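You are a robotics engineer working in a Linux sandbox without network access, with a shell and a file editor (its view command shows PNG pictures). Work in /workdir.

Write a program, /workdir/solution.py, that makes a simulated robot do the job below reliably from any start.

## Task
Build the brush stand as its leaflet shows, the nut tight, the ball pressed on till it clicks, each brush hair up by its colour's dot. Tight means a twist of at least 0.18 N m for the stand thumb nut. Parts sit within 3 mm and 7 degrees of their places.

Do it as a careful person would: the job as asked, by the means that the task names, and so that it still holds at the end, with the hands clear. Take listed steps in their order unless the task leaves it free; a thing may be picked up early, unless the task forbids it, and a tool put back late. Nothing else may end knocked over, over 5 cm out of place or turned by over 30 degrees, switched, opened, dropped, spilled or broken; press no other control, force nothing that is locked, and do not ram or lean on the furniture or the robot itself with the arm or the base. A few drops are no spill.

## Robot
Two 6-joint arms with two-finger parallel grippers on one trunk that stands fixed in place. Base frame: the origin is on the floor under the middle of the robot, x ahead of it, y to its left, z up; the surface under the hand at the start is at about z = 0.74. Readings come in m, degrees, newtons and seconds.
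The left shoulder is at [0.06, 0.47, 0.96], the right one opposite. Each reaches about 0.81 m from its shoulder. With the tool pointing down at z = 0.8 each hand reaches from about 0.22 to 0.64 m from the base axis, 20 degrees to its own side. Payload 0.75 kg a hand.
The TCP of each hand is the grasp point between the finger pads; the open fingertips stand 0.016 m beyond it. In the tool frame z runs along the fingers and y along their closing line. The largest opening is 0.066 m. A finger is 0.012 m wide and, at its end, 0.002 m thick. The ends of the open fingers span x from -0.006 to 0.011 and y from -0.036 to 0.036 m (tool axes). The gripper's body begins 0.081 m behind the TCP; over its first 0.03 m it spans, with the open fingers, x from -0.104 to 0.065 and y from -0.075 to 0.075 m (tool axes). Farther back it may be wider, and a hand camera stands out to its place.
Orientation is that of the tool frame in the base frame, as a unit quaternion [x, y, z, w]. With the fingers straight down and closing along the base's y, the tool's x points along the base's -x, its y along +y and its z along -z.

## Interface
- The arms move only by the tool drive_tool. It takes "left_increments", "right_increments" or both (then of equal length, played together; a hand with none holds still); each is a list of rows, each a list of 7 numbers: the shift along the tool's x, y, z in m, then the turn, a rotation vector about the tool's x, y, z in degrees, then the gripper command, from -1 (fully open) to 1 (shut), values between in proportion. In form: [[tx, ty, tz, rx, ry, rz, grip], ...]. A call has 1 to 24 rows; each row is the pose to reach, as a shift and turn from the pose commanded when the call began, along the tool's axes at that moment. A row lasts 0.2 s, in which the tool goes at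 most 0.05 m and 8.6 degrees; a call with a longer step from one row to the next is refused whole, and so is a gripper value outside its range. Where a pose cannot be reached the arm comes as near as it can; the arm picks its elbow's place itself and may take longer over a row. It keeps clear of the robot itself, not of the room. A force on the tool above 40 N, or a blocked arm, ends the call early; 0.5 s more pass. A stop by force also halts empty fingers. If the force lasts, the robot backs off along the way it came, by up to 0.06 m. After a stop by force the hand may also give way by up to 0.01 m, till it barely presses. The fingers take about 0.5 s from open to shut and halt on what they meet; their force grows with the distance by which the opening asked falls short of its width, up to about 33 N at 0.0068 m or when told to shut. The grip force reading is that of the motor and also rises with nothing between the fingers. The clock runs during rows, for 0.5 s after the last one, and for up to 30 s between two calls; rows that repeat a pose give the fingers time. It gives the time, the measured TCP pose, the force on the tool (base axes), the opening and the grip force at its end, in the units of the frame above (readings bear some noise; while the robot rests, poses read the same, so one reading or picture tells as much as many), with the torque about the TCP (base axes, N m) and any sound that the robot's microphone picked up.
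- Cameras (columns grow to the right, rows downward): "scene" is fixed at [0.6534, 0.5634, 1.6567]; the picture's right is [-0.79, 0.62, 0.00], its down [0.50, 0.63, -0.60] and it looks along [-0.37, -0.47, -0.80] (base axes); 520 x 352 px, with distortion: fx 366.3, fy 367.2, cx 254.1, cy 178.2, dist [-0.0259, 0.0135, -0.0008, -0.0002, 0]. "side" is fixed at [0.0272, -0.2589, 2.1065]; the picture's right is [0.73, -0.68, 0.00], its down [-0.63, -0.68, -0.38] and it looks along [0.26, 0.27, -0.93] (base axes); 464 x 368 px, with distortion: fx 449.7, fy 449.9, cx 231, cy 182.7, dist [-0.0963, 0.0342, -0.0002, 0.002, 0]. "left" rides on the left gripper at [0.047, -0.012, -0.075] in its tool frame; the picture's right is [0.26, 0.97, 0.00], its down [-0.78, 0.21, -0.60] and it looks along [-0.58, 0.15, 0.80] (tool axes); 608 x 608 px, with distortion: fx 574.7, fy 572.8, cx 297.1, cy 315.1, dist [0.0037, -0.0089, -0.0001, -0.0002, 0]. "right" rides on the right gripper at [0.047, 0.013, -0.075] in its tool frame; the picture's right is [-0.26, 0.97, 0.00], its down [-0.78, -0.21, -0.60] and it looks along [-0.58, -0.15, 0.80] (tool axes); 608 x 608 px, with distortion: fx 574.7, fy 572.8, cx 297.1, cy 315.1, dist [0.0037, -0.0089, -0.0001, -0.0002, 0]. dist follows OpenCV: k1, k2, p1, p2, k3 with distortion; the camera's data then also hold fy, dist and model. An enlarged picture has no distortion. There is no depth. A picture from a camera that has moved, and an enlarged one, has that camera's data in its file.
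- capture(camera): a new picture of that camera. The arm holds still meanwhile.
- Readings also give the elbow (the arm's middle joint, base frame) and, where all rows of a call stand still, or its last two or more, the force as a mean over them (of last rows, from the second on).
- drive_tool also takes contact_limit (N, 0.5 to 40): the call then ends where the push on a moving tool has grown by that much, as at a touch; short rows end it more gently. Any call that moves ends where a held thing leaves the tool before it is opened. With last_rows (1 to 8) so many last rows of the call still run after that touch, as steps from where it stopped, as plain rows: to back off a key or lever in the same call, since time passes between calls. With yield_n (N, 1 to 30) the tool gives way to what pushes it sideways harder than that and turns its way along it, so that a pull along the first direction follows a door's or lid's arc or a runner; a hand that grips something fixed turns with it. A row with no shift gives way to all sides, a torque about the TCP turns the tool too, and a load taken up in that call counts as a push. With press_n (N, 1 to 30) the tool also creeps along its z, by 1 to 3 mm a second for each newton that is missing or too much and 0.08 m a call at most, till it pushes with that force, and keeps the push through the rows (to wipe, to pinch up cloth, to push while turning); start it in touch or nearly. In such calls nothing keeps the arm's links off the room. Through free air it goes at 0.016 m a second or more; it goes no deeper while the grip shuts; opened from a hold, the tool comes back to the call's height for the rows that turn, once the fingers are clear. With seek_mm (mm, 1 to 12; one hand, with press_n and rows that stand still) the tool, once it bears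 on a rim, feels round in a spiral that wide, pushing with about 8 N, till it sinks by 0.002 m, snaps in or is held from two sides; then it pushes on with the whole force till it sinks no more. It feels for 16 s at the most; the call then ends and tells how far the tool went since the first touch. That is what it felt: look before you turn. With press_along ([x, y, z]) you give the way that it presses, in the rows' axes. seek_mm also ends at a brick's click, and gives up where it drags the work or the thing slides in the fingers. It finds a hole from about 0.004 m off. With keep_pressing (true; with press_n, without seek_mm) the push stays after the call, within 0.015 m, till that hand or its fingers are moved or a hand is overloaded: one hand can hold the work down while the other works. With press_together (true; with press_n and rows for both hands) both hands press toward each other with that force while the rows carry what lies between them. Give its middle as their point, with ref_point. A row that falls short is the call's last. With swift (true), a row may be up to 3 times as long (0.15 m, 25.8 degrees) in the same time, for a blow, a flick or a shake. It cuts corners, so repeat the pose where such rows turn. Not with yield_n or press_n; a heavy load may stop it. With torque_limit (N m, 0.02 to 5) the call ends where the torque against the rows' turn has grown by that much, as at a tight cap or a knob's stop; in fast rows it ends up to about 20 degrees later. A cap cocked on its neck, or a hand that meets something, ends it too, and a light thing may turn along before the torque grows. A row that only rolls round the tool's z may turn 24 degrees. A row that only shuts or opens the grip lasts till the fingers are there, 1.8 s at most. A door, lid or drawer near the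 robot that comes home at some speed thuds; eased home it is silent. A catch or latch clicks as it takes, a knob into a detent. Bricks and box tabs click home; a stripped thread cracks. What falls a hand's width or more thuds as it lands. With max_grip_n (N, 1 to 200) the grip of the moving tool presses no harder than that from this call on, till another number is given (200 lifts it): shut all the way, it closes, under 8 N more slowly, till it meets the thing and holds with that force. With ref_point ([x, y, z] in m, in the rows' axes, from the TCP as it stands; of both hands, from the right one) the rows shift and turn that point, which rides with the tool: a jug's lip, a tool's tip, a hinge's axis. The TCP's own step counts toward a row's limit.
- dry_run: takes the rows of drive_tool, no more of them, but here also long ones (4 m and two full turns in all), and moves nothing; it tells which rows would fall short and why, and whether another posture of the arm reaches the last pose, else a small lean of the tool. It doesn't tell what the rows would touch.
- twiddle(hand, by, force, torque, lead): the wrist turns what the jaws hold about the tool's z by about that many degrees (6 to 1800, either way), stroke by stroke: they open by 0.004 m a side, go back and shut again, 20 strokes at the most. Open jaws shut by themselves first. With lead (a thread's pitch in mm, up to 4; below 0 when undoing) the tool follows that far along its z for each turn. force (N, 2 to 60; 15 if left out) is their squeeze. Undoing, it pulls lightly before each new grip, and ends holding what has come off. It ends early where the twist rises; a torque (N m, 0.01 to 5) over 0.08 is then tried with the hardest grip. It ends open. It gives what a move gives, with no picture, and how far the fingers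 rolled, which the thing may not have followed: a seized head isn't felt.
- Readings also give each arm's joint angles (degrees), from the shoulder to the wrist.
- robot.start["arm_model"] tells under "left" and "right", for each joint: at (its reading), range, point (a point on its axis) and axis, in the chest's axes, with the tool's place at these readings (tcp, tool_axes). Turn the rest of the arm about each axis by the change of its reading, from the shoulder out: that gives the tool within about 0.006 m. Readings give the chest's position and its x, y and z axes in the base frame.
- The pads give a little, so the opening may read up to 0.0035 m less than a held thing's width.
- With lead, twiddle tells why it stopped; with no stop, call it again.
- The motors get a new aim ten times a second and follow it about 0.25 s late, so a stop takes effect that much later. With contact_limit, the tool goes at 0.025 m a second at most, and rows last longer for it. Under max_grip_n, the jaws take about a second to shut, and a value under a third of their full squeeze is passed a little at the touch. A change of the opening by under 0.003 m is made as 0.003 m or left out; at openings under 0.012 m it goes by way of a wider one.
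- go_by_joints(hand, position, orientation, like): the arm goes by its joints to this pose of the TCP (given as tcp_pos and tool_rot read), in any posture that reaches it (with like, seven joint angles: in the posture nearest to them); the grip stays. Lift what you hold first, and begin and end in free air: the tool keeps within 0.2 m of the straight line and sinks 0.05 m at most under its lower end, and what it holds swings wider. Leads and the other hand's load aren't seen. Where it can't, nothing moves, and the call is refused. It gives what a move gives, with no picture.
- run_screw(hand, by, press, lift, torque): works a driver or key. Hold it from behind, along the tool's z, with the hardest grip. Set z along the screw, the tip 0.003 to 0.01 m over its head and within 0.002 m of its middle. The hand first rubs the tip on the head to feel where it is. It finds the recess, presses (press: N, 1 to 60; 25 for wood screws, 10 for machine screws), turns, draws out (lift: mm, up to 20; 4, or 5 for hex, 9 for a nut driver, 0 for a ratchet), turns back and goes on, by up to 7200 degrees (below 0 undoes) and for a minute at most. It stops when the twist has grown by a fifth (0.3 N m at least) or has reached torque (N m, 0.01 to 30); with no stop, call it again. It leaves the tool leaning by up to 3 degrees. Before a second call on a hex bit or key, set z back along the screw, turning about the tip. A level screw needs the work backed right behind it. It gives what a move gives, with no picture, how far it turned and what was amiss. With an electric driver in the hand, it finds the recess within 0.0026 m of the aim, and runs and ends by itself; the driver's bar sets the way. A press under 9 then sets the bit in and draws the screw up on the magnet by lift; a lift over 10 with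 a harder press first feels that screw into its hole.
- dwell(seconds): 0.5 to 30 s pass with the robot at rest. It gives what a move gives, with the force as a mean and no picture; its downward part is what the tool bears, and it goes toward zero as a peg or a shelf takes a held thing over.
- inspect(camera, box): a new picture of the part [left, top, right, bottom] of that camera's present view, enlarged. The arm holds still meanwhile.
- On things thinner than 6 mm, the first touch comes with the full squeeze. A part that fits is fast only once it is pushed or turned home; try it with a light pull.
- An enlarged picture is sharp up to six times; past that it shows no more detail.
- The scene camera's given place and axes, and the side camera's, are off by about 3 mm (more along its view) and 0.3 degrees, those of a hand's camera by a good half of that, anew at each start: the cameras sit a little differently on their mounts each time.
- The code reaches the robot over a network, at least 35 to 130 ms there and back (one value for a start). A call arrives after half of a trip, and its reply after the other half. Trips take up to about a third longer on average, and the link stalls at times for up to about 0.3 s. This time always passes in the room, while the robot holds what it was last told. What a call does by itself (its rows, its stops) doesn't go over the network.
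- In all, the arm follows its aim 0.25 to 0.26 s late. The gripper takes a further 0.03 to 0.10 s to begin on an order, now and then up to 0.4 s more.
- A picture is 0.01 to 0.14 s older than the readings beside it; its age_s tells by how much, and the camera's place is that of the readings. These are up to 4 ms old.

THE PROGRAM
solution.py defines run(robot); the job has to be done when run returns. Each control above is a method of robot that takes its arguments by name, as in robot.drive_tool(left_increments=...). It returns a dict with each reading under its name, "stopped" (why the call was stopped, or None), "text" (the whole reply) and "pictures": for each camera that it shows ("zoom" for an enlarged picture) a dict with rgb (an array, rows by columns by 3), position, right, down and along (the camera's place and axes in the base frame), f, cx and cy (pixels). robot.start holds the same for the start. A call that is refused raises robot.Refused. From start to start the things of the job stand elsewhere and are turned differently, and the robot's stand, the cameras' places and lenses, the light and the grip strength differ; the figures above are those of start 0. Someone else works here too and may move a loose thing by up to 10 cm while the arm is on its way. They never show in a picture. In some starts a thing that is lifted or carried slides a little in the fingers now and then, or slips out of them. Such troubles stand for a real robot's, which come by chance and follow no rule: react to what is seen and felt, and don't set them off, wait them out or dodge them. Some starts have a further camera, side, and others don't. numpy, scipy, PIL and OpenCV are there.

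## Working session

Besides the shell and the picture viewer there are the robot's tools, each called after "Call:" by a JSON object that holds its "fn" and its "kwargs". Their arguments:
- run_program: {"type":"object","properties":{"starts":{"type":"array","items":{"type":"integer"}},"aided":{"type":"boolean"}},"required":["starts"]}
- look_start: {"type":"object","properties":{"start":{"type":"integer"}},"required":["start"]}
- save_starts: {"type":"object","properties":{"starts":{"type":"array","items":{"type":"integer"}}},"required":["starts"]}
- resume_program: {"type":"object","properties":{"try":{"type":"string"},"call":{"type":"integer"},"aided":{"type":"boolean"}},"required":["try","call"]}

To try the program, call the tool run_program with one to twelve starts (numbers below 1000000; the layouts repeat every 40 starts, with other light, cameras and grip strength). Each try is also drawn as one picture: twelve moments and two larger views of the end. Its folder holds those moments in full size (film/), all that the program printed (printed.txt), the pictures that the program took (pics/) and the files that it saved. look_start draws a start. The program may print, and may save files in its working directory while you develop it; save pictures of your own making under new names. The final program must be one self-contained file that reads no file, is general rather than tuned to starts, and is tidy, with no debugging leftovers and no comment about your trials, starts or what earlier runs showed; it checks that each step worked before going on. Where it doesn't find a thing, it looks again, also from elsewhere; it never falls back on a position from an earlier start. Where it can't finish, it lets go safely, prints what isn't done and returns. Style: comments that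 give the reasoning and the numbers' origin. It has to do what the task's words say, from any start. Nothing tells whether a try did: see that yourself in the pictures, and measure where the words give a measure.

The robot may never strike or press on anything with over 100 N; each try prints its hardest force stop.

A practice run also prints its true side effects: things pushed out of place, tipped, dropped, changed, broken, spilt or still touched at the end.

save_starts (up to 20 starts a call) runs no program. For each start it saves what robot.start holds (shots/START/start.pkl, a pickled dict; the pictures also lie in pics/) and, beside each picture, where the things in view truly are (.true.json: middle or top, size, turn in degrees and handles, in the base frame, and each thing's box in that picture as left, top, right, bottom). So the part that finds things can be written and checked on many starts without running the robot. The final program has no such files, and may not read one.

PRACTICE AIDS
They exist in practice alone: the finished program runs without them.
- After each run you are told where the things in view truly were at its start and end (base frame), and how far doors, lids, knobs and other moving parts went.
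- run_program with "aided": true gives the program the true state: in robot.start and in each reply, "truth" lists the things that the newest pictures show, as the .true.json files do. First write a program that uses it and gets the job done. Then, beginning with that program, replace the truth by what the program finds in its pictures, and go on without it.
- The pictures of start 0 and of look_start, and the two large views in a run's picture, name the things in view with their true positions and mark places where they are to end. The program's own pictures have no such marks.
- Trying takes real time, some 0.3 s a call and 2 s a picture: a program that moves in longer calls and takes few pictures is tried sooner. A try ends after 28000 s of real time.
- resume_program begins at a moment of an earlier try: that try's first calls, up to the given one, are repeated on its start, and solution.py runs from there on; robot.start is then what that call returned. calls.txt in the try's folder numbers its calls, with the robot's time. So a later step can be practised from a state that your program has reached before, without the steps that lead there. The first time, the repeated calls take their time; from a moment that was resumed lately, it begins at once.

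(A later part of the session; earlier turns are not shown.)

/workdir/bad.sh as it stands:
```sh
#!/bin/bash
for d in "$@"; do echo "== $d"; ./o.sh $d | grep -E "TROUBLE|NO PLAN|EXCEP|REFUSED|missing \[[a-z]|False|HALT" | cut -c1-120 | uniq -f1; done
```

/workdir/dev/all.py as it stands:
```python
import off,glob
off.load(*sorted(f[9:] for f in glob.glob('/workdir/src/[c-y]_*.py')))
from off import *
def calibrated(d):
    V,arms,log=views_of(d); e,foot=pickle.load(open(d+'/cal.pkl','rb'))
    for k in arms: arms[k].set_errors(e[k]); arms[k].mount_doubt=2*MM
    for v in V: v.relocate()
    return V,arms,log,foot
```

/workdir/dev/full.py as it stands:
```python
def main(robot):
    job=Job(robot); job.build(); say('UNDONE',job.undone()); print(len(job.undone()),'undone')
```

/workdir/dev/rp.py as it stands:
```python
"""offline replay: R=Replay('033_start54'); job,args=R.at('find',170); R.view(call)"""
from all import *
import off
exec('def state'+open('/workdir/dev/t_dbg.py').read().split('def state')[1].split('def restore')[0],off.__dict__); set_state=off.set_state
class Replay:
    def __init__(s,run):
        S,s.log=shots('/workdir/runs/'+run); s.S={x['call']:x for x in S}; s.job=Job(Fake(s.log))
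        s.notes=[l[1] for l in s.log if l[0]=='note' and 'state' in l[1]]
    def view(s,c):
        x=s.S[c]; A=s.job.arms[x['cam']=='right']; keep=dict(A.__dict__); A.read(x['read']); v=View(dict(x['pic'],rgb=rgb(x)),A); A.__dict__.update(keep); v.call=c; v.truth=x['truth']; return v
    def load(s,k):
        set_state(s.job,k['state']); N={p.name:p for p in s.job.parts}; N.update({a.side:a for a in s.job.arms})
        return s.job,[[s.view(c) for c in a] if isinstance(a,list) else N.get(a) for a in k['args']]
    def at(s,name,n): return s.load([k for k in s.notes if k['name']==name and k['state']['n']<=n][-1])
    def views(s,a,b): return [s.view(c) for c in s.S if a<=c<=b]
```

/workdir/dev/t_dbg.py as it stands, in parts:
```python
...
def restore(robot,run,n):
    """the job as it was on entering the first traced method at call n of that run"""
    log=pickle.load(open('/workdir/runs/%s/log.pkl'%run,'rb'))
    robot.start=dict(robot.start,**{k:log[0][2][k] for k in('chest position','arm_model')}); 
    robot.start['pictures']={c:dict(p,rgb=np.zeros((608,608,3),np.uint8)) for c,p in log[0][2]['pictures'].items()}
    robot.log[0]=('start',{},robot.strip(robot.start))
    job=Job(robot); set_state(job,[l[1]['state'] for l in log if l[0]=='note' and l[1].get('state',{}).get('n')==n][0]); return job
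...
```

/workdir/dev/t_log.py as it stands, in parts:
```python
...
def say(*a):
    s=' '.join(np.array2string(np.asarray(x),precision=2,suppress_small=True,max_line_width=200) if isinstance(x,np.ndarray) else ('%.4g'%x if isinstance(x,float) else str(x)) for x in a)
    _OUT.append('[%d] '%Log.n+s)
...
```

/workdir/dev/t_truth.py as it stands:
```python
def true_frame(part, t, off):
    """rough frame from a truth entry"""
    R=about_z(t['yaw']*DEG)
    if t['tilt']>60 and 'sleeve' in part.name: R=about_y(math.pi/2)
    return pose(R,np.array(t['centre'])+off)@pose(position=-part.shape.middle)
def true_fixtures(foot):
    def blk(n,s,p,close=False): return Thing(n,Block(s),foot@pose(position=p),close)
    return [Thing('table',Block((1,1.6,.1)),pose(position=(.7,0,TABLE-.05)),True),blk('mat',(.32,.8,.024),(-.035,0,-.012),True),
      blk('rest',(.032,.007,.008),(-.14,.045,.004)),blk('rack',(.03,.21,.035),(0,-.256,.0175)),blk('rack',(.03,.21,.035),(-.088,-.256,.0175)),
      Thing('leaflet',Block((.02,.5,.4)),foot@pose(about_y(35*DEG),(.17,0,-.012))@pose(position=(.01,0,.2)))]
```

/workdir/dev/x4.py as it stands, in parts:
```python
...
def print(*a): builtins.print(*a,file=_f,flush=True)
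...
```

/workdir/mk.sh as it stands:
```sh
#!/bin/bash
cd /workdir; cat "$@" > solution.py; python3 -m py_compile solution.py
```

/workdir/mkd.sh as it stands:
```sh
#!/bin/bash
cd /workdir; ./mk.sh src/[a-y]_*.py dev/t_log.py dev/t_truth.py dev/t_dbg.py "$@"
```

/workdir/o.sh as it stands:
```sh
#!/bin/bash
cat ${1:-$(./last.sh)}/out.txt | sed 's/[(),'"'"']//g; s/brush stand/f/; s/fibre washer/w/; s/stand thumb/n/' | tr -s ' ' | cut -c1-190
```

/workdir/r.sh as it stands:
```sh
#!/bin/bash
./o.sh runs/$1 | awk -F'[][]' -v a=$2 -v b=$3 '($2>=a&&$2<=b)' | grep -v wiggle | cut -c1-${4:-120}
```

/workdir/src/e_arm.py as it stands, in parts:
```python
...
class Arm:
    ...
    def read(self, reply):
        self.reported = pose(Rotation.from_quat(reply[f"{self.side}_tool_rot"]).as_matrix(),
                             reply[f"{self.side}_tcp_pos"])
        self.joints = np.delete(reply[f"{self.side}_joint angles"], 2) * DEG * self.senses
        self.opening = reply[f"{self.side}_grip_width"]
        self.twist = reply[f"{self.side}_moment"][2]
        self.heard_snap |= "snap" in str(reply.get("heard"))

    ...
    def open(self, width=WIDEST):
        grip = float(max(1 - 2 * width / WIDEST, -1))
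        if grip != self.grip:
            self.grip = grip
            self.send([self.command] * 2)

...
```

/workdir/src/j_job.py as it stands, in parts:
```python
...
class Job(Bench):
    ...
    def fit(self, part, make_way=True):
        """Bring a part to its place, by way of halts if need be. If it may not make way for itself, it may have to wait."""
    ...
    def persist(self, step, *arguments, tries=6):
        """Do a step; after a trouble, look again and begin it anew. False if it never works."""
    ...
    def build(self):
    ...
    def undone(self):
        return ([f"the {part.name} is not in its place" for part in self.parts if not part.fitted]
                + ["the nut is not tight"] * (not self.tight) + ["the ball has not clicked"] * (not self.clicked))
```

```bash
cd /workdir && cat > src/z_run.py <<'E'
def run(robot):
    job = Job(robot)
    job.build()
    if job.undone():
        print(f"Not done: {'; '.join(job.undone())}. The last trouble: {job.trouble}.")
    else:
        print("The brush stand is built.")
E
cat > dev/res.py <<'E'
def resumed(robot):
    for run,n in CASES:
        log=pickle.load(open('/workdir/runs/%s/log.pkl'%run,'rb'))
        r=[l[2] for l in log if l[0]!='note' and l[2]['call']==n][0]
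        if all(np.allclose(r[k],robot.start[k],atol=.5) for k in('left_joint angles','right_joint angles')): say('RESUME',run,n); return restore(robot,run,n),run
def main(robot):
    job,run=resumed(robot)
    job.survey=lambda:0; fit=job.fit; job.bring_forward=lambda p:0
    done=[p for p in job.stack[:-2] if p.fitted]
    job.fit=lambda p,*a: None if p in done else fit(p,*a)
    if job.tight: job.tighten=job.true_up=lambda:0; done.append(job.nut)
    if job.clicked: job.press_ball=lambda:0; done.append(job.ball)
    if run in SHORT: job.persist(job.fit,job.nut)
    else: job.build()
    say('UNDONE',job.undone()); print(len(job.undone()),'undone',job.trouble)
E
cat > /tmp/a.py <<'E'
from rp import *
for s in (145,146,149,150,161):
    R=Replay('049_start%d'%s); calls={l[2]['call']:l[0] for l in R.log if l[0]!='note'}
    print(s,[(k['name'],k['state']['n'],calls[k['state']['n']]) for k in R.notes[-6:]])
E
./py /tmp/a.py
```

```text
145 [('take_stock', 498, 'dwell'), ('find', 538, 'drive_tool'), ('fit', 538, 'drive_tool'), ('locate', 538, 'drive_tool'), ('confirm', 538, 'drive_tool'), ('plan', 549, 'inspect')]
146 [('take_stock', 489, 'drive_tool'), ('find', 530, 'drive_tool'), ('fit', 530, 'drive_tool'), ('locate', 530, 'drive_tool'), ('confirm', 530, 'drive_tool'), ('plan', 537, 'inspect')]
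149 [('fit', 534, 'drive_tool'), ('locate_stand', 534, 'drive_tool'), ('locate_stand', 534, 'drive_tool'), ('locate', 545, 'inspect'), ('confirm', 545, 'inspect'), ('plan', 552, 'inspect')]
150 [('fit', 569, 'dwell'), ('locate', 569, 'dwell'), ('confirm', 569, 'dwell'), ('find', 588, 'capture'), ('confirm', 588, 'capture'), ('plan', 595, 'inspect')]
161 [('take_stock', 543, 'drive_tool'), ('find', 584, 'drive_tool'), ('fit', 584, 'drive_tool'), ('locate', 584, 'drive_tool'), ('confirm', 584, 'drive_tool'), ('plan', 592, 'inspect')]
```

```bash
cd /workdir && cat > dev/cases.py <<'E'
CASES=[('049_start145',549),('049_start146',537),('049_start149',552),('049_start150',595),('049_start161',592)]
SHORT=['049_start161']
E
./mkd.sh dev/cases.py dev/res.py
```

```text
(no output)
```

Call:
{"fn": "resume_program", "kwargs": {"try": "049_start161", "call": 592, "aided": true}}

```text
start 161: the program ran to its end; ended at 1046 s after 0 calls; force stops 0; side effects: none; picture: runs/050_start161/film.png
truly, at the start (base frame, m): brush stand foot middle [0.467, -0.047, 0.825], turned -90.0 degrees; drip dish middle [0.362, 0.128, 0.76], turned -90.0 degrees; short sleeve middle [0.427, -0.163, 0.759], turned -91.0 degrees; socket disc middle [0.359, 0.29, 0.763], turned -170.0 degrees; long sleeve middle [0.593, 0.123, 0.769], turned -153.0 degrees; guide disc middle [0.533, 0.24, 0.761], turned 171.0 degrees; fibre washer middle [0.327, -0.002, 0.761], turned -90.0 degrees; red-handled brush middle [0.469, -0.274, 0.847], turned -90.0 degrees; orange-handled brush middle [0.379, -0.332, 0.847], turned -90.0 degrees; yellow-handled brush middle [0.467, -0.386, 0.847], turned -90.0 degrees; green-handled brush middle [0.379, -0.22, 0.847], turned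 -90.0 degrees; blue-handled brush middle [0.379, -0.384, 0.847], turned -90.0 degrees; purple-handled brush middle [0.469, -0.22, 0.847], turned -90.0 degrees; black-handled brush middle [0.379, -0.276, 0.847], turned -90.0 degrees; white-handled brush middle [0.467, -0.33, 0.847], turned -90.0 degrees; stand thumb nut middle [0.327, -0.067, 0.759], turned -90.0 degrees
truly, at the end (base frame, m): brush stand foot middle [0.467, -0.047, 0.825], turned -90.0 degrees; drip dish middle [0.467, -0.047, 0.774], turned 180.0 degrees; short sleeve middle [0.468, -0.047, 0.789], turned -80.0 degrees; socket disc middle [0.467, -0.047, 0.807], turned 91.0 degrees; long sleeve middle [0.467, -0.048, 0.836], turned 168.0 degrees; guide disc middle [0.467, -0.047, 0.862], turned 90.0 degrees; fibre washer middle [0.467, -0.048, 0.872], turned -50.0 degrees; red-handled brush middle [0.469, -0.274, 0.847], turned -90.0 degrees; orange-handled brush middle [0.379, -0.332, 0.847], turned -90.0 degrees; yellow-handled brush middle [0.467, -0.386, 0.847], turned -90.0 degrees; green-handled brush middle [0.379, -0.22, 0.847], turned -90.0 degrees; blue-handled brush middle [0.379, -0.384, 0.847], turned -90.0 degrees; purple-handled brush middle [0.469, -0.22, 0.847], turned -90.0 degrees; black-handled brush middle [0.379, -0.276, 0.847], turned -90.0 degrees; white-handled brush middle [0.467, -0.33, 0.847], turned -90.0 degrees; stand thumb nut middle [0.376, -0.068, 0.759], turned 176.0 degrees
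EXCEPTION
```

```bash
cd /workdir; cat runs/050_start161/out.txt | tail -20
```

```text
[0] EXCEPTION Traceback (most recent call last):
  File "solution.py", line 2662, in run
    try: main(robot)
         ~~~~^^^^^^^
  File "solution.py", line 2772, in main
    job,run=resumed(robot)
            ~~~~~~~^^^^^^^
  File "solution.py", line 2770, in resumed
    if all(np.allclose(r[k],robot.start[k],atol=.5) for k in('left_joint angles','right_joint angles')): say('RESUME',run,n); return restore(robot,run,n),run
       ~~~^^^^^^^^^^^^^^^^^^^^^^^^^^^^^^^^^^^^^^^^^^^^^^^^^^^^^^^^^^^^^^^^^^^^^^^^^^^^^^^^^^^^^^^^^^^^^
  File "solution.py", line 2770, in <genexpr>
    if all(np.allclose(r[k],robot.start[k],atol=.5) for k in('left_joint angles','right_joint angles')): say('RESUME',run,n); return restore(robot,run,n),run
                       ~^^^
KeyError: 'left_joint angles'
```

```bash
cd /workdir && python - <<'E'
s=open('dev/res.py').read()
s=s.replace("def resumed(robot):\n","def resumed(robot):\n    robot.start=dict(robot.start,**robot.dwell(seconds=.5))\n").replace("l[2]['call']==n][0]","l[2]['call']<=n and 'left_joint angles' in l[2]][-1]")
open('dev/res.py','w').write(s)
E
./mkd.sh dev/cases.py dev/res.py
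```

```text
(no output)
```

Call:
{"fn": "resume_program", "kwargs": {"try": "049_start161", "call": 592, "aided": true}}

```text
start 161: the program ran to its end; ended at 1264 s after 104 calls; force stops 0; side effects: none; picture: runs/051_start161/film.png
truly, at the start (base frame, m): brush stand foot middle [0.467, -0.047, 0.825], turned -90.0 degrees; drip dish middle [0.362, 0.128, 0.76], turned -90.0 degrees; short sleeve middle [0.427, -0.163, 0.759], turned -91.0 degrees; socket disc middle [0.359, 0.29, 0.763], turned -170.0 degrees; long sleeve middle [0.593, 0.123, 0.769], turned -153.0 degrees; guide disc middle [0.533, 0.24, 0.761], turned 171.0 degrees; fibre washer middle [0.327, -0.002, 0.761], turned -90.0 degrees; red-handled brush middle [0.469, -0.274, 0.847], turned -90.0 degrees; orange-handled brush middle [0.379, -0.332, 0.847], turned -90.0 degrees; yellow-handled brush middle [0.467, -0.386, 0.847], turned -90.0 degrees; green-handled brush middle [0.379, -0.22, 0.847], turned -90.0 degrees; blue-handled brush middle [0.379, -0.384, 0.847], turned -90.0 degrees; purple-handled brush middle [0.469, -0.22, 0.847], turned -90.0 degrees; black-handled brush middle [0.379, -0.276, 0.847], turned -90.0 degrees; white-handled brush middle [0.467, -0.33, 0.847], turned -90.0 degrees; stand thumb nut middle [0.327, -0.067, 0.759], turned -90.0 degrees
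truly, at the end (base frame, m): brush stand foot middle [0.467, -0.047, 0.825], turned -90.0 degrees; drip dish middle [0.467, -0.047, 0.774], turned 180.0 degrees; socket disc middle [0.467, -0.047, 0.807], turned 91.0 degrees; guide disc middle [0.467, -0.047, 0.862], turned 90.0 degrees; fibre washer middle [0.467, -0.048, 0.872], turned -50.0 degrees; red-handled brush middle [0.469, -0.276, 0.847], turned -90.0 degrees; orange-handled brush middle [0.379, -0.332, 0.847], turned -90.0 degrees; yellow-handled brush middle [0.467, -0.386, 0.847], turned -90.0 degrees; green-handled brush middle [0.379, -0.22, 0.847], turned -90.0 degrees; blue-handled brush middle [0.379, -0.384, 0.847], turned -90.0 degrees; purple-handled brush middle [0.469, -0.22, 0.847], turned -90.0 degrees; black-handled brush middle [0.379, -0.276, 0.847], turned -90.0 degrees; white-handled brush middle [0.467, -0.33, 0.847], turned -90.0 degrees; stand thumb nut middle [0.467, -0.047, 0.886], turned 151.0 degrees; ball knob middle [0.315, -0.257, 0.763], turned 157.0 degrees; brush stand board middle [0.437, -0.047, 0.764], turned -90.0 degrees
11 undone None
```

```bash
cd /workdir; ./r.sh 051_start161 0 900 170
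```

```text
[1] RESUME 049_start161 592
[9] confirm thumb nut True 0.78 err [0.3 -0.7 0.1] lean 180/T180 cpu 3
[9] PLAN thumb nut right slant 150 floor -3 strain 1.0 0.3 crowd 1.6 1.4 HALT [0.312 0.13 ] lean 90 cpu 15
[15] measure 0.83/226 err [0.1 0.2 0.4] lean 180/T180 h -107.6
[18] measure 0.83/444 err [-0.0 -0.0 0.8] lean 180/T180 h -107.2
[21] picked 24.5 [31.7]
[24] watch 0.66/159 [ 1.1 -0.2 0.5] [0.5 0.4 2.2] err [-1.6 -1.3 0.3] lean 90/T90
[26] home_in 1 [ 1. 0. -0.2]
[27] watch 0.69/159 [0.3 0.1 0.2] [ 0. -0.2 0.1] err [-1.4 -1.1 -0.2] lean 90/T90
[28] lower True 1 calls 0.1 [-151.6 172.9]
[31] measure 0.71/225 err [-1.5 -2.0 -0.4] lean 90/T90 h -109.4
[43] confirm thumb nut True 0.84 err [-1.1 -1.9 -0.4] lean 90/T90 cpu 3
[43] PLAN thumb nut left slant 50 strain 0.3 0.2 crowd 0.0 0.0 HALT [0.403 0.063] lean 0 cpu 3
[47] measure 0.92/167 err [-1.4 -1.6 -0.1] lean 90/T90 h -109.0
[50] measure 0.93/336 err [-1.4 -1.6 0.0] lean 90/T90 h -108.9
[53] picked 24.5 [31.9]
[57] watch 0.88/103 [0.4 0.1 0.3] [-0. 0. 0.1] err [-1.9 -0.5 -0.4] lean 1/T1
[61] home_in 2 [-0.1 0.2 0.1]
[62] watch 0.87/102 [ 0.1 -0. -0. ] [-0. 0. 0.] err [-0.8 -0.6 -0.1] lean 0/T0
[63] lower True 1 calls -0.0 [-60.7 103.6]
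[66] measure 0.95/166 err [-1.6 -0.8 0.2] lean 0/T0 h -121.8
[77] confirm thumb nut True 0.84 err [-0.9 -1.1 0.0] lean 0/T0 cpu 2
[77] PLAN thumb nut right slant 26 strain 0.7 0.2 crowd 0.0 0.0 cpu 0
[83] measure 0.90/143 err [-1.1 -1.1 0.4] lean 0/T0 h -121.6
[86] measure 0.92/284 err [-1.4 -1.0 0.6] lean 0/T0 h -121.4
[89] picked 24.5 [32.2]
[91] watch 0.91/79 [ 0.3 -0. 0.2] [-0. 0.2 0.1] err [-0.9 0.3 0.0] lean 1/T1
[91] stand 0.63/277 [-0.6 -0.1 0.3]
[97] home_in 3 [ 0.1 -0.1 0.7]
[98] watch 0.84/84 [ 0.1 -0.1 -0.4] [-0. 0.2 0. ] err [-0.9 -0.1 -0.1] lean 0/T1
[98] stand 0.56/269 [-0.5 -0.4 0.3]
[101] lower True 3 calls -0.6 [-0.8 -0.6]
[104] measure 0.89/140 err [-0.7 0.0 0.5] lean 0/T0 h 5.5
[104] DONE fit thumb nut
[104] UNDONE [the ball is not in its place the white brush is not in its place the black brush is not in its place the purple brush is not in its place the blue brush is 
```

```bash
cd /workdir && ./mkd.sh dev/full.py; rm -rf runs/04[0-6]_*/pics; df -h . | tail -1
```

```text
/dev/vda        252G  5.8G   76G   8% /
```

Call:
{"fn": "run_program", "kwargs": {"starts": [181,185,186,188,189,190,152,153], "aided": true}}

```text
start 181: the program ran to its end; ended at 1292 s after 665 calls; force stops 0; side effects: none; picture: runs/052_start181/film.png
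truly, at the start (base frame, m): brush stand foot middle [0.418, 0.145, 0.825], turned -90.0 degrees; drip dish middle [0.312, 0.32, 0.76], turned -90.0 degrees; short sleeve middle [0.499, -0.054, 0.759], turned 41.0 degrees; socket disc middle [0.311, 0.51, 0.763], turned -111.0 degrees; long sleeve middle [0.199, 0.376, 0.751], turned -93.0 degrees; guide disc middle [0.473, 0.413, 0.761], turned 10.0 degrees; fibre washer middle [0.278, 0.189, 0.761], turned -90.0 degrees; red-handled brush middle [0.421, -0.083, 0.847], turned -90.0 degrees; orange-handled brush middle [0.331, -0.14, 0.847], turned -90.0 degrees; yellow-handled brush middle [0.42, -0.194, 0.847], turned -90.0 degrees; green-handled brush middle [0.331, -0.028, 0.847], turned -90.0 degrees; blue-handled brush middle [0.332, -0.192, 0.847], turned -90.0 degrees; purple-handled brush middle [0.421, -0.028, 0.847], turned -90.0 degrees; black-handled brush middle [0.331, -0.084, 0.847], turned -90.0 degrees; white-handled brush middle [0.419, -0.138, 0.847], turned -90.0 degrees; stand thumb nut middle [0.296, 0.142, 0.759], turned -178.0 degrees
truly, at the end (base frame, m): brush stand foot middle [0.418, 0.145, 0.825], turned -90.0 degrees; drip dish middle [0.418, 0.145, 0.774], turned -179.0 degrees; short sleeve middle [0.418, 0.144, 0.789], turned -8.0 degrees; socket disc middle [0.418, 0.145, 0.807], turned 179.0 degrees; long sleeve middle [0.199, 0.376, 0.751], turned -93.0 degrees; guide disc middle [0.473, 0.413, 0.761], turned 10.0 degrees; fibre washer middle [0.278, 0.189, 0.761], turned -90.0 degrees; red-handled brush middle [0.421, -0.083, 0.847], turned -90.0 degrees; orange-handled brush middle [0.331, -0.14, 0.847], turned -90.0 degrees; yellow-handled brush middle [0.419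, -0.194, 0.847], turned -90.0 degrees; green-handled brush middle [0.331, -0.028, 0.847], turned -90.0 degrees; blue-handled brush middle [0.332, -0.192, 0.847], turned -90.0 degrees; purple-handled brush middle [0.421, -0.028, 0.847], turned -90.0 degrees; black-handled brush middle [0.331, -0.084, 0.847], turned -90.0 degrees; white-handled brush middle [0.419, -0.138, 0.847], turned -90.0 degrees; stand thumb nut middle [0.296, 0.142, 0.759], turned -178.0 degrees
15 undone

start 185: the program ran to its end; ended at 2611 s after 1501 calls; force stops 2, the hardest at 49 N; side effects: none; picture: runs/052_start185/film.png
truly, at the start (base frame, m): brush stand foot middle [0.565, 0.06, 0.825], turned -90.0 degrees; drip dish middle [0.46, 0.235, 0.76], turned -90.0 degrees; short sleeve middle [0.556, 0.396, 0.759], turned -153.0 degrees; socket disc middle [0.451, 0.441, 0.763], turned 101.0 degrees; long sleeve middle [0.582, -0.06, 0.769], turned 31.0 degrees; guide disc middle [0.667, 0.259, 0.761], turned -123.0 degrees; fibre washer middle [0.425, 0.105, 0.761], turned -90.0 degrees; red-handled brush middle [0.567, -0.168, 0.847], turned -90.0 degrees; orange-handled brush middle [0.477, -0.225, 0.847], turned -90.0 degrees; yellow-handled brush middle [0.564, -0.279, 0.847], turned -90.0 degrees; green-handled brush middle [0.477, -0.113, 0.847], turned -90.0 degrees; blue-handled brush middle [0.477, -0.277, 0.847], turned -90.0 degrees; purple-handled brush middle [0.567, -0.113, 0.847], turned -90.0 degrees; black-handled brush middle [0.477, -0.169, 0.847], turned -90.0 degrees; white-handled brush middle [0.565, -0.223, 0.847], turned -90.0 degrees; stand thumb nut middle [0.425, 0.04, 0.759], turned -90.0 degrees
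truly, at the end (base frame, m): brush stand foot middle [0.563, 0.061, 0.825], turned -91.0 degrees; drip dish middle [0.562, 0.061, 0.774], turned -90.0 degrees; short sleeve middle [0.563, 0.06, 0.789], turned 125.0 degrees; socket disc middle [0.563, 0.061, 0.807], turned -2.0 degrees; long sleeve middle [0.562, 0.061, 0.835], turned 29.0 degrees; guide disc middle [0.563, 0.061, 0.861], turned 179.0 degrees; fibre washer middle [0.563, 0.061, 0.871], turned -145.0 degrees; red-handled brush middle [0.599, 0.044, 0.894], turned -42.0 degrees; orange-handled brush middle [0.577, 0.023, 0.894], turned -40.0 degrees; yellow-handled brush middle [0.547, 0.024, 0.893], turned -114.0 degrees; green-handled brush middle [0.525, 0.046, 0.893], turned -131.0 degrees; blue-handled brush middle [0.526, 0.077, 0.893], turned -60.0 degrees; purple-handled brush middle [0.549, 0.097, 0.893], turned -90.0 degrees; black-handled brush middle [0.578, 0.098, 0.893], turned -72.0 degrees; white-handled brush middle [0.6, 0.076, 0.894], turned -39.0 degrees; stand thumb nut middle [0.563, 0.061, 0.88], turned -137.0 degrees
0 undone

start 186: the program ran to its end; ended at 2076 s after 1183 calls; force stops 0; side effects: none; picture: runs/052_start186/film.png
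truly, at the start (base frame, m): brush stand foot middle [0.517, -0.023, 0.825], turned -92.0 degrees; drip dish middle [0.416, 0.155, 0.76], turned -92.0 degrees; short sleeve middle [0.622, -0.103, 0.759], turned 170.0 degrees; socket disc middle [0.384, 0.319, 0.763], turned 100.0 degrees; long sleeve middle [0.57, 0.08, 0.769], turned 84.0 degrees; guide disc middle [0.619, 0.203, 0.761], turned 99.0 degrees; fibre washer middle [0.378, 0.026, 0.761], turned -92.0 degrees; red-handled brush middle [0.513, -0.251, 0.847], turned -92.0 degrees; orange-handled brush middle [0.421, -0.305, 0.847], turned -92.0 degrees; yellow-handled brush middle [0.507, -0.362, 0.847], turned -92.0 degrees; green-handled brush middle [0.424, -0.193, 0.847], turned -92.0 degrees; blue-handled brush middle [0.419, -0.357, 0.847], turned -92.0 degrees; purple-handled brush middle [0.514, -0.196, 0.847], turned -92.0 degrees; black-handled brush middle [0.422, -0.249, 0.847], turned -92.0 degrees; white-handled brush middle [0.509, -0.306, 0.847], turned -92.0 degrees; stand thumb nut middle [0.395, -0.025, 0.759], turned -180.0 degrees
truly, at the end (base frame, m): brush stand foot middle [0.517, -0.024, 0.825], turned -92.0 degrees; drip dish middle [0.517, -0.024, 0.774], turned 177.0 degrees; short sleeve middle [0.518, -0.024, 0.789], turned 177.0 degrees; socket disc middle [0.517, -0.024, 0.807], turned -3.0 degrees; long sleeve middle [0.517, -0.024, 0.835], turned 70.0 degrees; guide disc middle [0.517, -0.024, 0.861], turned 88.0 degrees; fibre washer middle [0.517, -0.023, 0.871], turned -78.0 degrees; red-handled brush middle [0.553, -0.041, 0.894], turned -157.0 degrees; orange-handled brush middle [0.533, -0.061, 0.894], turned -31.0 degrees; yellow-handled brush middle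 [0.5, -0.06, 0.893], turned -111.0 degrees; green-handled brush middle [0.479, -0.037, 0.893], turned -120.0 degrees; blue-handled brush middle [0.479, -0.008, 0.893], turned -130.0 degrees; purple-handled brush middle [0.503, 0.014, 0.893], turned -42.0 degrees; black-handled brush middle [0.534, 0.012, 0.893], turned -25.0 degrees; white-handled brush middle [0.554, -0.01, 0.894], turned -173.0 degrees; stand thumb nut middle [0.517, -0.024, 0.88], turned 131.0 degrees
0 undone

start 188: the program ran to its end; ended at 2170 s after 1290 calls; force stops 0; side effects: none; picture: runs/052_start188/film.png
truly, at the start (base frame, m): brush stand foot middle [0.519, 0.149, 0.825], turned -91.0 degrees; drip dish middle [0.418, 0.327, 0.76], turned -91.0 degrees; short sleeve middle [0.598, -0.033, 0.759], turned 129.0 degrees; socket disc middle [0.379, 0.496, 0.763], turned 60.0 degrees; long sleeve middle [0.289, 0.388, 0.751], turned -92.0 degrees; guide disc middle [0.581, 0.437, 0.761], turned 34.0 degrees; fibre washer middle [0.38, 0.197, 0.761], turned -91.0 degrees; red-handled brush middle [0.516, -0.078, 0.847], turned -91.0 degrees; orange-handled brush middle [0.424, -0.134, 0.847], turned -91.0 degrees; yellow-handled brush middle [0.511, -0.19, 0.847], turned -91.0 degrees; green-handled brush middle [0.427, -0.022, 0.847], turned -91.0 degrees; blue-handled brush middle [0.423, -0.186, 0.847], turned -91.0 degrees; purple-handled brush middle [0.517, -0.024, 0.847], turned -91.0 degrees; black-handled brush middle [0.425, -0.078, 0.847], turned -91.0 degrees; white-handled brush middle [0.512, -0.134, 0.847], turned -91.0 degrees; stand thumb nut middle [0.378, 0.132, 0.759], turned -91.0 degrees
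truly, at the end (base frame, m): brush stand foot middle [0.517, 0.149, 0.825], turned -92.0 degrees; drip dish middle [0.517, 0.149, 0.774], turned -93.0 degrees; short sleeve middle [0.517, 0.148, 0.789], turned 146.0 degrees; socket disc middle [0.517, 0.149, 0.807], turned -94.0 degrees; long sleeve middle [0.517, 0.149, 0.835], turned 86.0 degrees; guide disc middle [0.517, 0.149, 0.861], turned -4.0 degrees; fibre washer middle [0.517, 0.15, 0.871], turned -130.0 degrees; red-handled brush middle [0.553, 0.132, 0.893], turned 18.0 degrees; orange-handled brush middle [0.53, 0.111, 0.894], turned -41.0 degrees; yellow-handled brush middle [0.499, 0.112, 0.894], turned -70.0 degrees; green-handled brush middle [0.481, 0.136, 0.894], turned -45.0 degrees; blue-handled brush middle [0.482, 0.168, 0.893], turned -88.0 degrees; purple-handled brush middle [0.506, 0.187, 0.893], turned -34.0 degrees; black-handled brush middle [0.534, 0.185, 0.893], turned -81.0 degrees; white-handled brush middle [0.555, 0.163, 0.893], turned -34.0 degrees; stand thumb nut middle [0.517, 0.149, 0.88], turned -174.0 degrees
0 undone

start 189: the program ran to its end; ended at 2683 s after 1605 calls; force stops 1, the hardest at 40 N; side effects: none; picture: runs/052_start189/film.png
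truly, at the start (base frame, m): brush stand foot middle [0.472, 0.113, 0.825], turned -89.0 degrees; drip dish middle [0.365, 0.287, 0.76], turned -89.0 degrees; short sleeve middle [0.49, -0.014, 0.759], turned -77.0 degrees; socket disc middle [0.306, 0.448, 0.763], turned -81.0 degrees; long sleeve middle [0.409, 0.459, 0.769], turned -129.0 degrees; guide disc middle [0.507, 0.38, 0.761], turned 23.0 degrees; fibre washer middle [0.332, 0.156, 0.761], turned -89.0 degrees; red-handled brush middle [0.477, -0.116, 0.847], turned -89.0 degrees; orange-handled brush middle [0.388, -0.173, 0.847], turned -89.0 degrees; yellow-handled brush middle [0.477, -0.226, 0.847], turned -89.0 degrees; green-handled brush middle [0.386, -0.061, 0.847], turned -89.0 degrees; blue-handled brush middle [0.388, -0.225, 0.847], turned -89.0 degrees; purple-handled brush middle [0.476, -0.06, 0.847], turned -89.0 degrees; black-handled brush middle [0.387, -0.117, 0.847], turned -89.0 degrees; white-handled brush middle [0.475, -0.17, 0.847], turned -89.0 degrees; stand thumb nut middle [0.347, 0.07, 0.759], turned 53.0 degrees
truly, at the end (base frame, m): brush stand foot middle [0.471, 0.113, 0.825], turned -90.0 degrees; drip dish middle [0.471, 0.112, 0.774], turned -180.0 degrees; short sleeve middle [0.471, 0.112, 0.789], turned -29.0 degrees; socket disc middle [0.471, 0.113, 0.807], turned 179.0 degrees; long sleeve middle [0.471, 0.113, 0.835], turned 121.0 degrees; guide disc middle [0.471, 0.113, 0.861], turned 0.0 degrees; fibre washer middle [0.471, 0.113, 0.871], turned -122.0 degrees; red-handled brush middle [0.508, 0.097, 0.893], turned 11.0 degrees; orange-handled brush middle [0.486, 0.076, 0.894], turned -29.0 degrees; yellow-handled brush middle [0.455, 0.076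, 0.894], turned -140.0 degrees; green-handled brush middle [0.434, 0.098, 0.894], turned -135.0 degrees; blue-handled brush middle [0.433, 0.127, 0.894], turned -26.0 degrees; purple-handled brush middle [0.456, 0.149, 0.893], turned -30.0 degrees; black-handled brush middle [0.486, 0.15, 0.893], turned -19.0 degrees; white-handled brush middle [0.508, 0.128, 0.893], turned -45.0 degrees; stand thumb nut middle [0.471, 0.113, 0.88], turned -26.0 degrees
0 undone

start 190: the program ran to its end; ended at 2593 s after 1564 calls; force stops 0; side effects: none; picture: runs/052_start190/film.png
truly, at the start (base frame, m): brush stand foot middle [0.461, 0.108, 0.825], turned -92.0 degrees; drip dish middle [0.362, 0.286, 0.76], turned -92.0 degrees; short sleeve middle [0.265, 0.308, 0.747], turned -122.0 degrees; socket disc middle [0.337, 0.506, 0.763], turned 115.0 degrees; long sleeve middle [0.607, 0.165, 0.757], turned -88.0 degrees; guide disc middle [0.495, 0.44, 0.761], turned -152.0 degrees; fibre washer middle [0.323, 0.157, 0.761], turned -92.0 degrees; red-handled brush middle [0.456, -0.12, 0.847], turned -92.0 degrees; orange-handled brush middle [0.365, -0.174, 0.847], turned -92.0 degrees; yellow-handled brush middle [0.451, -0.231, 0.847], turned -92.0 degrees; green-handled brush middle [0.368, -0.062, 0.847], turned -92.0 degrees; blue-handled brush middle [0.363, -0.226, 0.847], turned -92.0 degrees; purple-handled brush middle [0.458, -0.065, 0.847], turned -92.0 degrees; black-handled brush middle [0.366, -0.118, 0.847], turned -92.0 degrees; white-handled brush middle [0.453, -0.175, 0.847], turned -92.0 degrees; stand thumb nut middle [0.336, 0.069, 0.759], turned -74.0 degrees
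truly, at the end (base frame, m): brush stand foot middle [0.455, 0.107, 0.825], turned -96.0 degrees; drip dish middle [0.455, 0.107, 0.774], turned -95.0 degrees; short sleeve middle [0.454, 0.107, 0.789], turned -41.0 degrees; socket disc middle [0.455, 0.108, 0.807], turned -8.0 degrees; long sleeve middle [0.455, 0.108, 0.835], turned -106.0 degrees; guide disc middle [0.455, 0.108, 0.861], turned 172.0 degrees; fibre washer middle [0.455, 0.107, 0.871], turned -138.0 degrees; red-handled brush middle [0.487, 0.087, 0.893], turned 172.0 degrees; orange-handled brush middle [0.465, 0.069, 0.893], turned -11.0 degrees; yellow-handled brush middle [0.435, 0.073, 0.893], turned -151.0 degrees; green-handled brush middle [0.417, 0.096, 0.894], turned -11.0 degrees; blue-handled brush middle [0.422, 0.127, 0.894], turned -31.0 degrees; purple-handled brush middle [0.445, 0.146, 0.893], turned -48.0 degrees; black-handled brush middle [0.475, 0.142, 0.893], turned -32.0 degrees; white-handled brush middle [0.494, 0.116, 0.893], turned -153.0 degrees; stand thumb nut middle [0.455, 0.107, 0.88], turned 144.0 degrees
0 undone

start 152: the program ran to its end; ended at 2163 s after 1262 calls; force stops 0; side effects: none; picture: runs/052_start152/film.png
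truly, at the start (base frame, m): brush stand foot middle [0.515, 0.11, 0.825], turned -90.0 degrees; drip dish middle [0.41, 0.285, 0.76], turned -90.0 degrees; short sleeve middle [0.659, 0.191, 0.747], turned -77.0 degrees; socket disc middle [0.506, 0.488, 0.763], turned 57.0 degrees; long sleeve middle [0.3, 0.39, 0.751], turned -91.0 degrees; guide disc middle [0.619, 0.308, 0.761], turned -31.0 degrees; fibre washer middle [0.375, 0.155, 0.761], turned -90.0 degrees; red-handled brush middle [0.517, -0.116, 0.847], turned -90.0 degrees; orange-handled brush middle [0.427, -0.175, 0.847], turned -90.0 degrees; yellow-handled brush middle [0.515, -0.229, 0.847], turned -90.0 degrees; green-handled brush middle [0.427, -0.063, 0.847], turned -90.0 degrees; blue-handled brush middle [0.427, -0.227, 0.847], turned -90.0 degrees; purple-handled brush middle [0.517, -0.063, 0.847], turned -90.0 degrees; black-handled brush middle [0.427, -0.119, 0.847], turned -90.0 degrees; white-handled brush middle [0.515, -0.173, 0.847], turned -90.0 degrees; stand thumb nut middle [0.375, 0.105, 0.759], turned 68.0 degrees
truly, at the end (base frame, m): brush stand foot middle [0.514, 0.11, 0.825], turned -91.0 degrees; drip dish middle [0.514, 0.11, 0.774], turned -92.0 degrees; short sleeve middle [0.514, 0.109, 0.789], turned -50.0 degrees; socket disc middle [0.514, 0.11, 0.807], turned 88.0 degrees; long sleeve middle [0.514, 0.11, 0.835], turned 110.0 degrees; guide disc middle [0.514, 0.11, 0.861], turned -91.0 degrees; fibre washer middle [0.514, 0.11, 0.871], turned -127.0 degrees; red-handled brush middle [0.55, 0.094, 0.893], turned 9.0 degrees; orange-handled brush middle [0.528, 0.074, 0.894], turned -30.0 degrees; yellow-handled brush middle [0.498, 0.074, 0.894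], turned -131.0 degrees; green-handled brush middle [0.476, 0.096, 0.894], turned -140.0 degrees; blue-handled brush middle [0.476, 0.125, 0.894], turned -68.0 degrees; purple-handled brush middle [0.499, 0.148, 0.893], turned -33.0 degrees; black-handled brush middle [0.53, 0.147, 0.893], turned -29.0 degrees; white-handled brush middle [0.551, 0.125, 0.893], turned -26.0 degrees; stand thumb nut middle [0.514, 0.11, 0.88], turned -4.0 degrees
0 undone

start 153: the program ran to its end; ended at 1990 s after 1187 calls; force stops 0; side effects: none; picture: runs/052_start153/film.png
truly, at the start (base frame, m): brush stand foot middle [0.465, 0.01, 0.825], turned -90.0 degrees; drip dish middle [0.36, 0.185, 0.76], turned -90.0 degrees; short sleeve middle [0.571, -0.063, 0.759], turned -166.0 degrees; socket disc middle [0.312, 0.405, 0.763], turned 17.0 degrees; long sleeve middle [0.328, -0.115, 0.769], turned -101.0 degrees; guide disc middle [0.566, 0.218, 0.761], turned 120.0 degrees; fibre washer middle [0.325, 0.055, 0.761], turned -90.0 degrees; red-handled brush middle [0.467, -0.218, 0.847], turned -90.0 degrees; orange-handled brush middle [0.377, -0.275, 0.847], turned -90.0 degrees; yellow-handled brush middle [0.465, -0.329, 0.847], turned -90.0 degrees; green-handled brush middle [0.377, -0.163, 0.847], turned -90.0 degrees; blue-handled brush middle [0.377, -0.327, 0.847], turned -90.0 degrees; purple-handled brush middle [0.467, -0.163, 0.847], turned -90.0 degrees; black-handled brush middle [0.377, -0.219, 0.847], turned -90.0 degrees; white-handled brush middle [0.465, -0.273, 0.847], turned -90.0 degrees; stand thumb nut middle [0.325, -0.01, 0.759], turned -90.0 degrees
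truly, at the end (base frame, m): brush stand foot middle [0.465, 0.011, 0.825], turned -90.0 degrees; drip dish middle [0.466, 0.011, 0.774], turned -90.0 degrees; short sleeve middle [0.466, 0.012, 0.789], turned -177.0 degrees; socket disc middle [0.466, 0.011, 0.807], turned -91.0 degrees; long sleeve middle [0.466, 0.011, 0.835], turned -85.0 degrees; guide disc middle [0.466, 0.011, 0.861], turned 89.0 degrees; fibre washer middle [0.466, 0.011, 0.871], turned -154.0 degrees; red-handled brush middle [0.501, -0.007, 0.894], turned 0.0 degrees; orange-handled brush middle [0.48, -0.026, 0.893], turned -30.0 degrees; yellow-handled brush middle [0.447, -0.026, 0.893], turned -120.0 degrees; green-handled brush middle [0.427, -0.004, 0.893], turned -130.0 degrees; blue-handled brush middle [0.429, 0.028, 0.893], turned -121.0 degrees; purple-handled brush middle [0.452, 0.048, 0.893], turned 9.0 degrees; black-handled brush middle [0.482, 0.048, 0.894], turned -19.0 degrees; white-handled brush middle [0.502, 0.026, 0.893], turned 173.0 degrees; stand thumb nut middle [0.465, 0.011, 0.88], turned -168.0 degrees
0 undone
```

```bash
cd /workdir && ./bad.sh runs/052_* 2>&1 | cut -c1-260 | head -80; grep -n STOPPED runs/052_*/out.txt | cut -c1-300
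```

```text
== runs/052_start152
[872] PLAN white brush right slant 20 strain 0.2 0.2 crowd 0.9 0.0 HALT [ 0.427 -0.119] lean 0 cpu 4
[992] PLAN red brush right slant 30 strain 0.2 0.2 crowd 0.0 0.0 HALT [ 0.518 -0.064] lean 0 cpu 6
== runs/052_start153
[77] PLAN ball right slant 0 shallow strain 0.0 0.0 crowd 2.0 0.0 HALT [ 0.315 -0.005] lean 0 cpu 8
[796] PLAN ball right slant 10 strain 0.0 0.0 crowd 1.8 0.0 HALT [ 0.315 -0.005] lean 0 cpu 5
== runs/052_start181
[79] FIND cpu 30 missing [long sleeve] []
[241] confirm long sleeve False 0.12 err [164.1 -502.8 41.4] lean 90/T90 cpu 3
[282] FIND cpu 13 missing [long sleeve] []
[282] TROUBLE in locate : the long sleeve is not to be seen [0.61 0.65 0.59]
[330] confirm long sleeve False 0.70 err [-2.9 -3.8 -0.4] lean 90/T90 cpu 2
[337] confirm long sleeve False 0.79 err [-2.7 -2.7 -0.1] lean 90/T90 cpu 2
[337] TROUBLE in locate : the long sleeve is not to be seen [0.76 0.27 0.79]
[377] FIND cpu 15 missing [long sleeve] []
[385] confirm long sleeve False 0.26 err [191.9 -347.2 -0.2] lean 178/T90 cpu 3
[423] FIND cpu 14 missing [long sleeve] []
[434] confirm long sleeve False 0.12 err [-13.7 -9.7 107.7] lean 145/T90 cpu 3
[441] confirm long sleeve False 0.23 err [196.2 -348.3 2.1] lean 145/T90 cpu 3
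[449] confirm long sleeve False 0.17 err [-37.7 -518.9 124.9] lean 91/T90 cpu 2
[449] TROUBLE in locate : the long sleeve is not to be seen [0.36 0.16 0.17]
[460] confirm long sleeve False 0.14 err [-6.3 10.5 109.1] lean 35/T90 cpu 3
[469] confirm long sleeve False 0.25 err [191.6 -347.4 -1.4] lean 1/T90 cpu 5
[477] confirm long sleeve False 0.17 err [-39.0 -515.2 128.4] lean 93/T90 cpu 2
[524] confirm long sleeve False 0.72 err [-2.8 -2.5 0.5] lean 90/T90 cpu 2
[540] confirm long sleeve False 0.73 err [-2.8 -3.9 -0.3] lean 90/T90 cpu 4
[540] TROUBLE in locate : the long sleeve is not to be seen [0.73 0.74 0.73]
[550] confirm long sleeve False 0.69 err [-1.7 -2.3 0.4] lean 90/T90 cpu 2
[558] confirm long sleeve False 0.76 err [-2.9 -4.6 -1.1] lean 90/T90 cpu 2
[597] FIND cpu 15 missing [long sleeve] []
[606] confirm long sleeve False 0.21 err [193.0 -345.2 -4.5] lean 178/T90 cpu 3
[606] TROUBLE in locate : the long sleeve is not to be seen [0.27 0.27 0.21]
[618] confirm long sleeve False 0.26 err [195.9 -350.1 2.1] lean 36/T90 cpu 3
[656] FIND cpu 15 missing [long sleeve] []
[663] confirm long sleeve False 0.33 err [195.3 -352.4 2.3] lean 38/T90 cpu 3
[663] TROUBLE in locate : the long sleeve is not to be seen [0.31 0.23 0.33]
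== runs/052_start185
[94] TROUBLE in approach : stopped in row 5 right hand: the force on the tool passed its limit at 49 N the readings are 
[113] TROUBLE in approach : stopped in row 6 right hand: the force on the tool passed its limit at 40 N the readings are
[148] TROUBLE in pick : stopped in row 7 left hand: the held thing left the tool; the commanded pose is now the measured
[301] PLAN long sleeve right slant 30 shallow strain 1.1 0.2 crowd 2.9 0.0 HALT [ 0.491 -0.043] lean 0 cpu 5
[892] NO PLAN ball cpu 34
[892] PLAN ball right slant 10 strain 0.1 0.0 crowd 0.9 0.0 HALT [ 0.416 -0.088] lean 0 cpu 4
[892] PLAN ball right slant 0 strain 0.7 0.0 crowd 1.4 0.0 HALT [ 0.416 -0.088] lean 0 cpu 2
[892] PLAN ball right slant 0 shallow strain 2.8 0.1 crowd 2.9 0.0 HALT [ 0.416 -0.088] lean 0 cpu 2
[892] NO PLAN ball cpu 32
[897] TROUBLE in measure : the purple brush is not where it should be [0.17 0.23]
[949] PLAN ball right slant 0 shallow strain 2.8 0.1 crowd 3.0 0.0 HALT [ 0.416 -0.088] lean 0 cpu 2
[1079] NO PLAN white brush cpu 0
[1118] PLAN white brush right slant 20 strain 0.1 0.1 crowd 0.9 0.0 HALT [ 0.476 -0.166] lean 0 cpu 3
[1153] lower False 11 calls 4.4 [-119.9 -240.7]
[1207] PLAN red brush right slant 30 strain 0.1 0.2 crowd 0.0 0.0 HALT [ 0.476 -0.166] lean 0 cpu 4
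[1253] lower False 7 calls 31.1 [-122. -211.2]
[1276] lower False 16 calls 3.4 [-123.5 -208.9]
[1404] TROUBLE in approach : the green brush has been moved [0.38 0.67]
== runs/052_start186
== runs/052_start188
[909] PLAN white brush right slant 20 strain 0.1 0.1 crowd 0.6 0.0 HALT [ 0.425 -0.081] lean 0 cpu 4
[1031] PLAN red brush right slant 30 strain 0.1 0.1 crowd 0.0 0.0 HALT [ 0.515 -0.084] lean 0 cpu 5
== runs/052_start189
[77] PLAN ball right slant 0 shallow strain 0.0 0.1 crowd 0.0 0.0 HALT [0.333 0.006] lean 0 cpu 8
[828] PLAN ball right slant -50 strain 0.1 0.2 crowd 0.7 0.0 HALT [ 0.335 -0.174] lean 0 cpu 3
[862] TROUBLE in home_in : stopped in row 5 right hand: the force on the tool passed its limit at 40 N the readings are 
[887] PLAN ball right slant -20 strain 0.3 0.2 crowd 0.0 0.0 HALT [ 0.335 -0.174] lean 0 cpu 2
[994] PLAN white brush right slant 20 strain 0.2 0.2 crowd 1.0 0.0 HALT [ 0.394 -0.116] lean 0 cpu 5
[1032] lower False 7 calls 33.7 [-120.9 -243.3]
[1048] lower False 7 calls 33.3 [-121.4 -241.8]
[1064] lower False 7 calls 32.9 [-119.2 -245.2]
[1065] TROUBLE in place : the white brush sticks on its way down []
[1089] lower False 7 calls 186.9 [-117. -353.2]
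[1109] lower False 9 calls 170.6 [-118.8 -350.2]
[1175] lower False 31 calls 31.5 [-123.2 -353.6]
[1177] TROUBLE in place : the white brush sticks on its way down []
[1214] PLAN white brush right slant 30 strain 0.6 0.5 crowd 0.5 0.0 HALT [ 0.394 -0.116] lean 0 cpu 5
[1254] lower False 16 calls 4.5 [-114.8 -243.1]
[1352] PLAN red brush right slant 30 strain 0.1 0.1 crowd 0.0 0.0 HALT [ 0.484 -0.115] lean 0 cpu 6
[1386] lower False 11 calls 5.6 [ -28. -206.6]
== runs/052_start190
[139] TROUBLE in travel : stopped in row 7 left hand: the held thing left the tool; the commanded pose is now the measur
[169] TROUBLE in measure : the drip dish is not where it should be [0.28 0.33]
runs/052_start185/out.txt:12:[94] STOPPED drive_tool stopped in row 5 (right hand): the force on the tool passed its limit at 49 N (the readings are from after the stop); the commanded pose is now the measured one
runs/052_start185/out.txt:19:[113] STOPPED drive_tool stopped in row 6 (right hand): the force on the tool passed its limit at 40 N (the readings are from after the stop); the commanded pose is now the measured one
runs/052_start185/out.txt:28:[148] STOPPED drive_tool stopped in row 7 (left hand): the held thing left the tool; the commanded pose is now the measured one
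runs/052_start189/out.txt:234:[862] STOPPED drive_tool stopped in row 5 (right hand): the force on the tool passed its limit at 40 N (the readings are from after the stop); the commanded pose is now the measured one
runs/052_start190/out.txt:25:[139] STOPPED drive_tool stopped in row 7 (left hand): the held thing left the tool; the commanded pose is now the measured one
```

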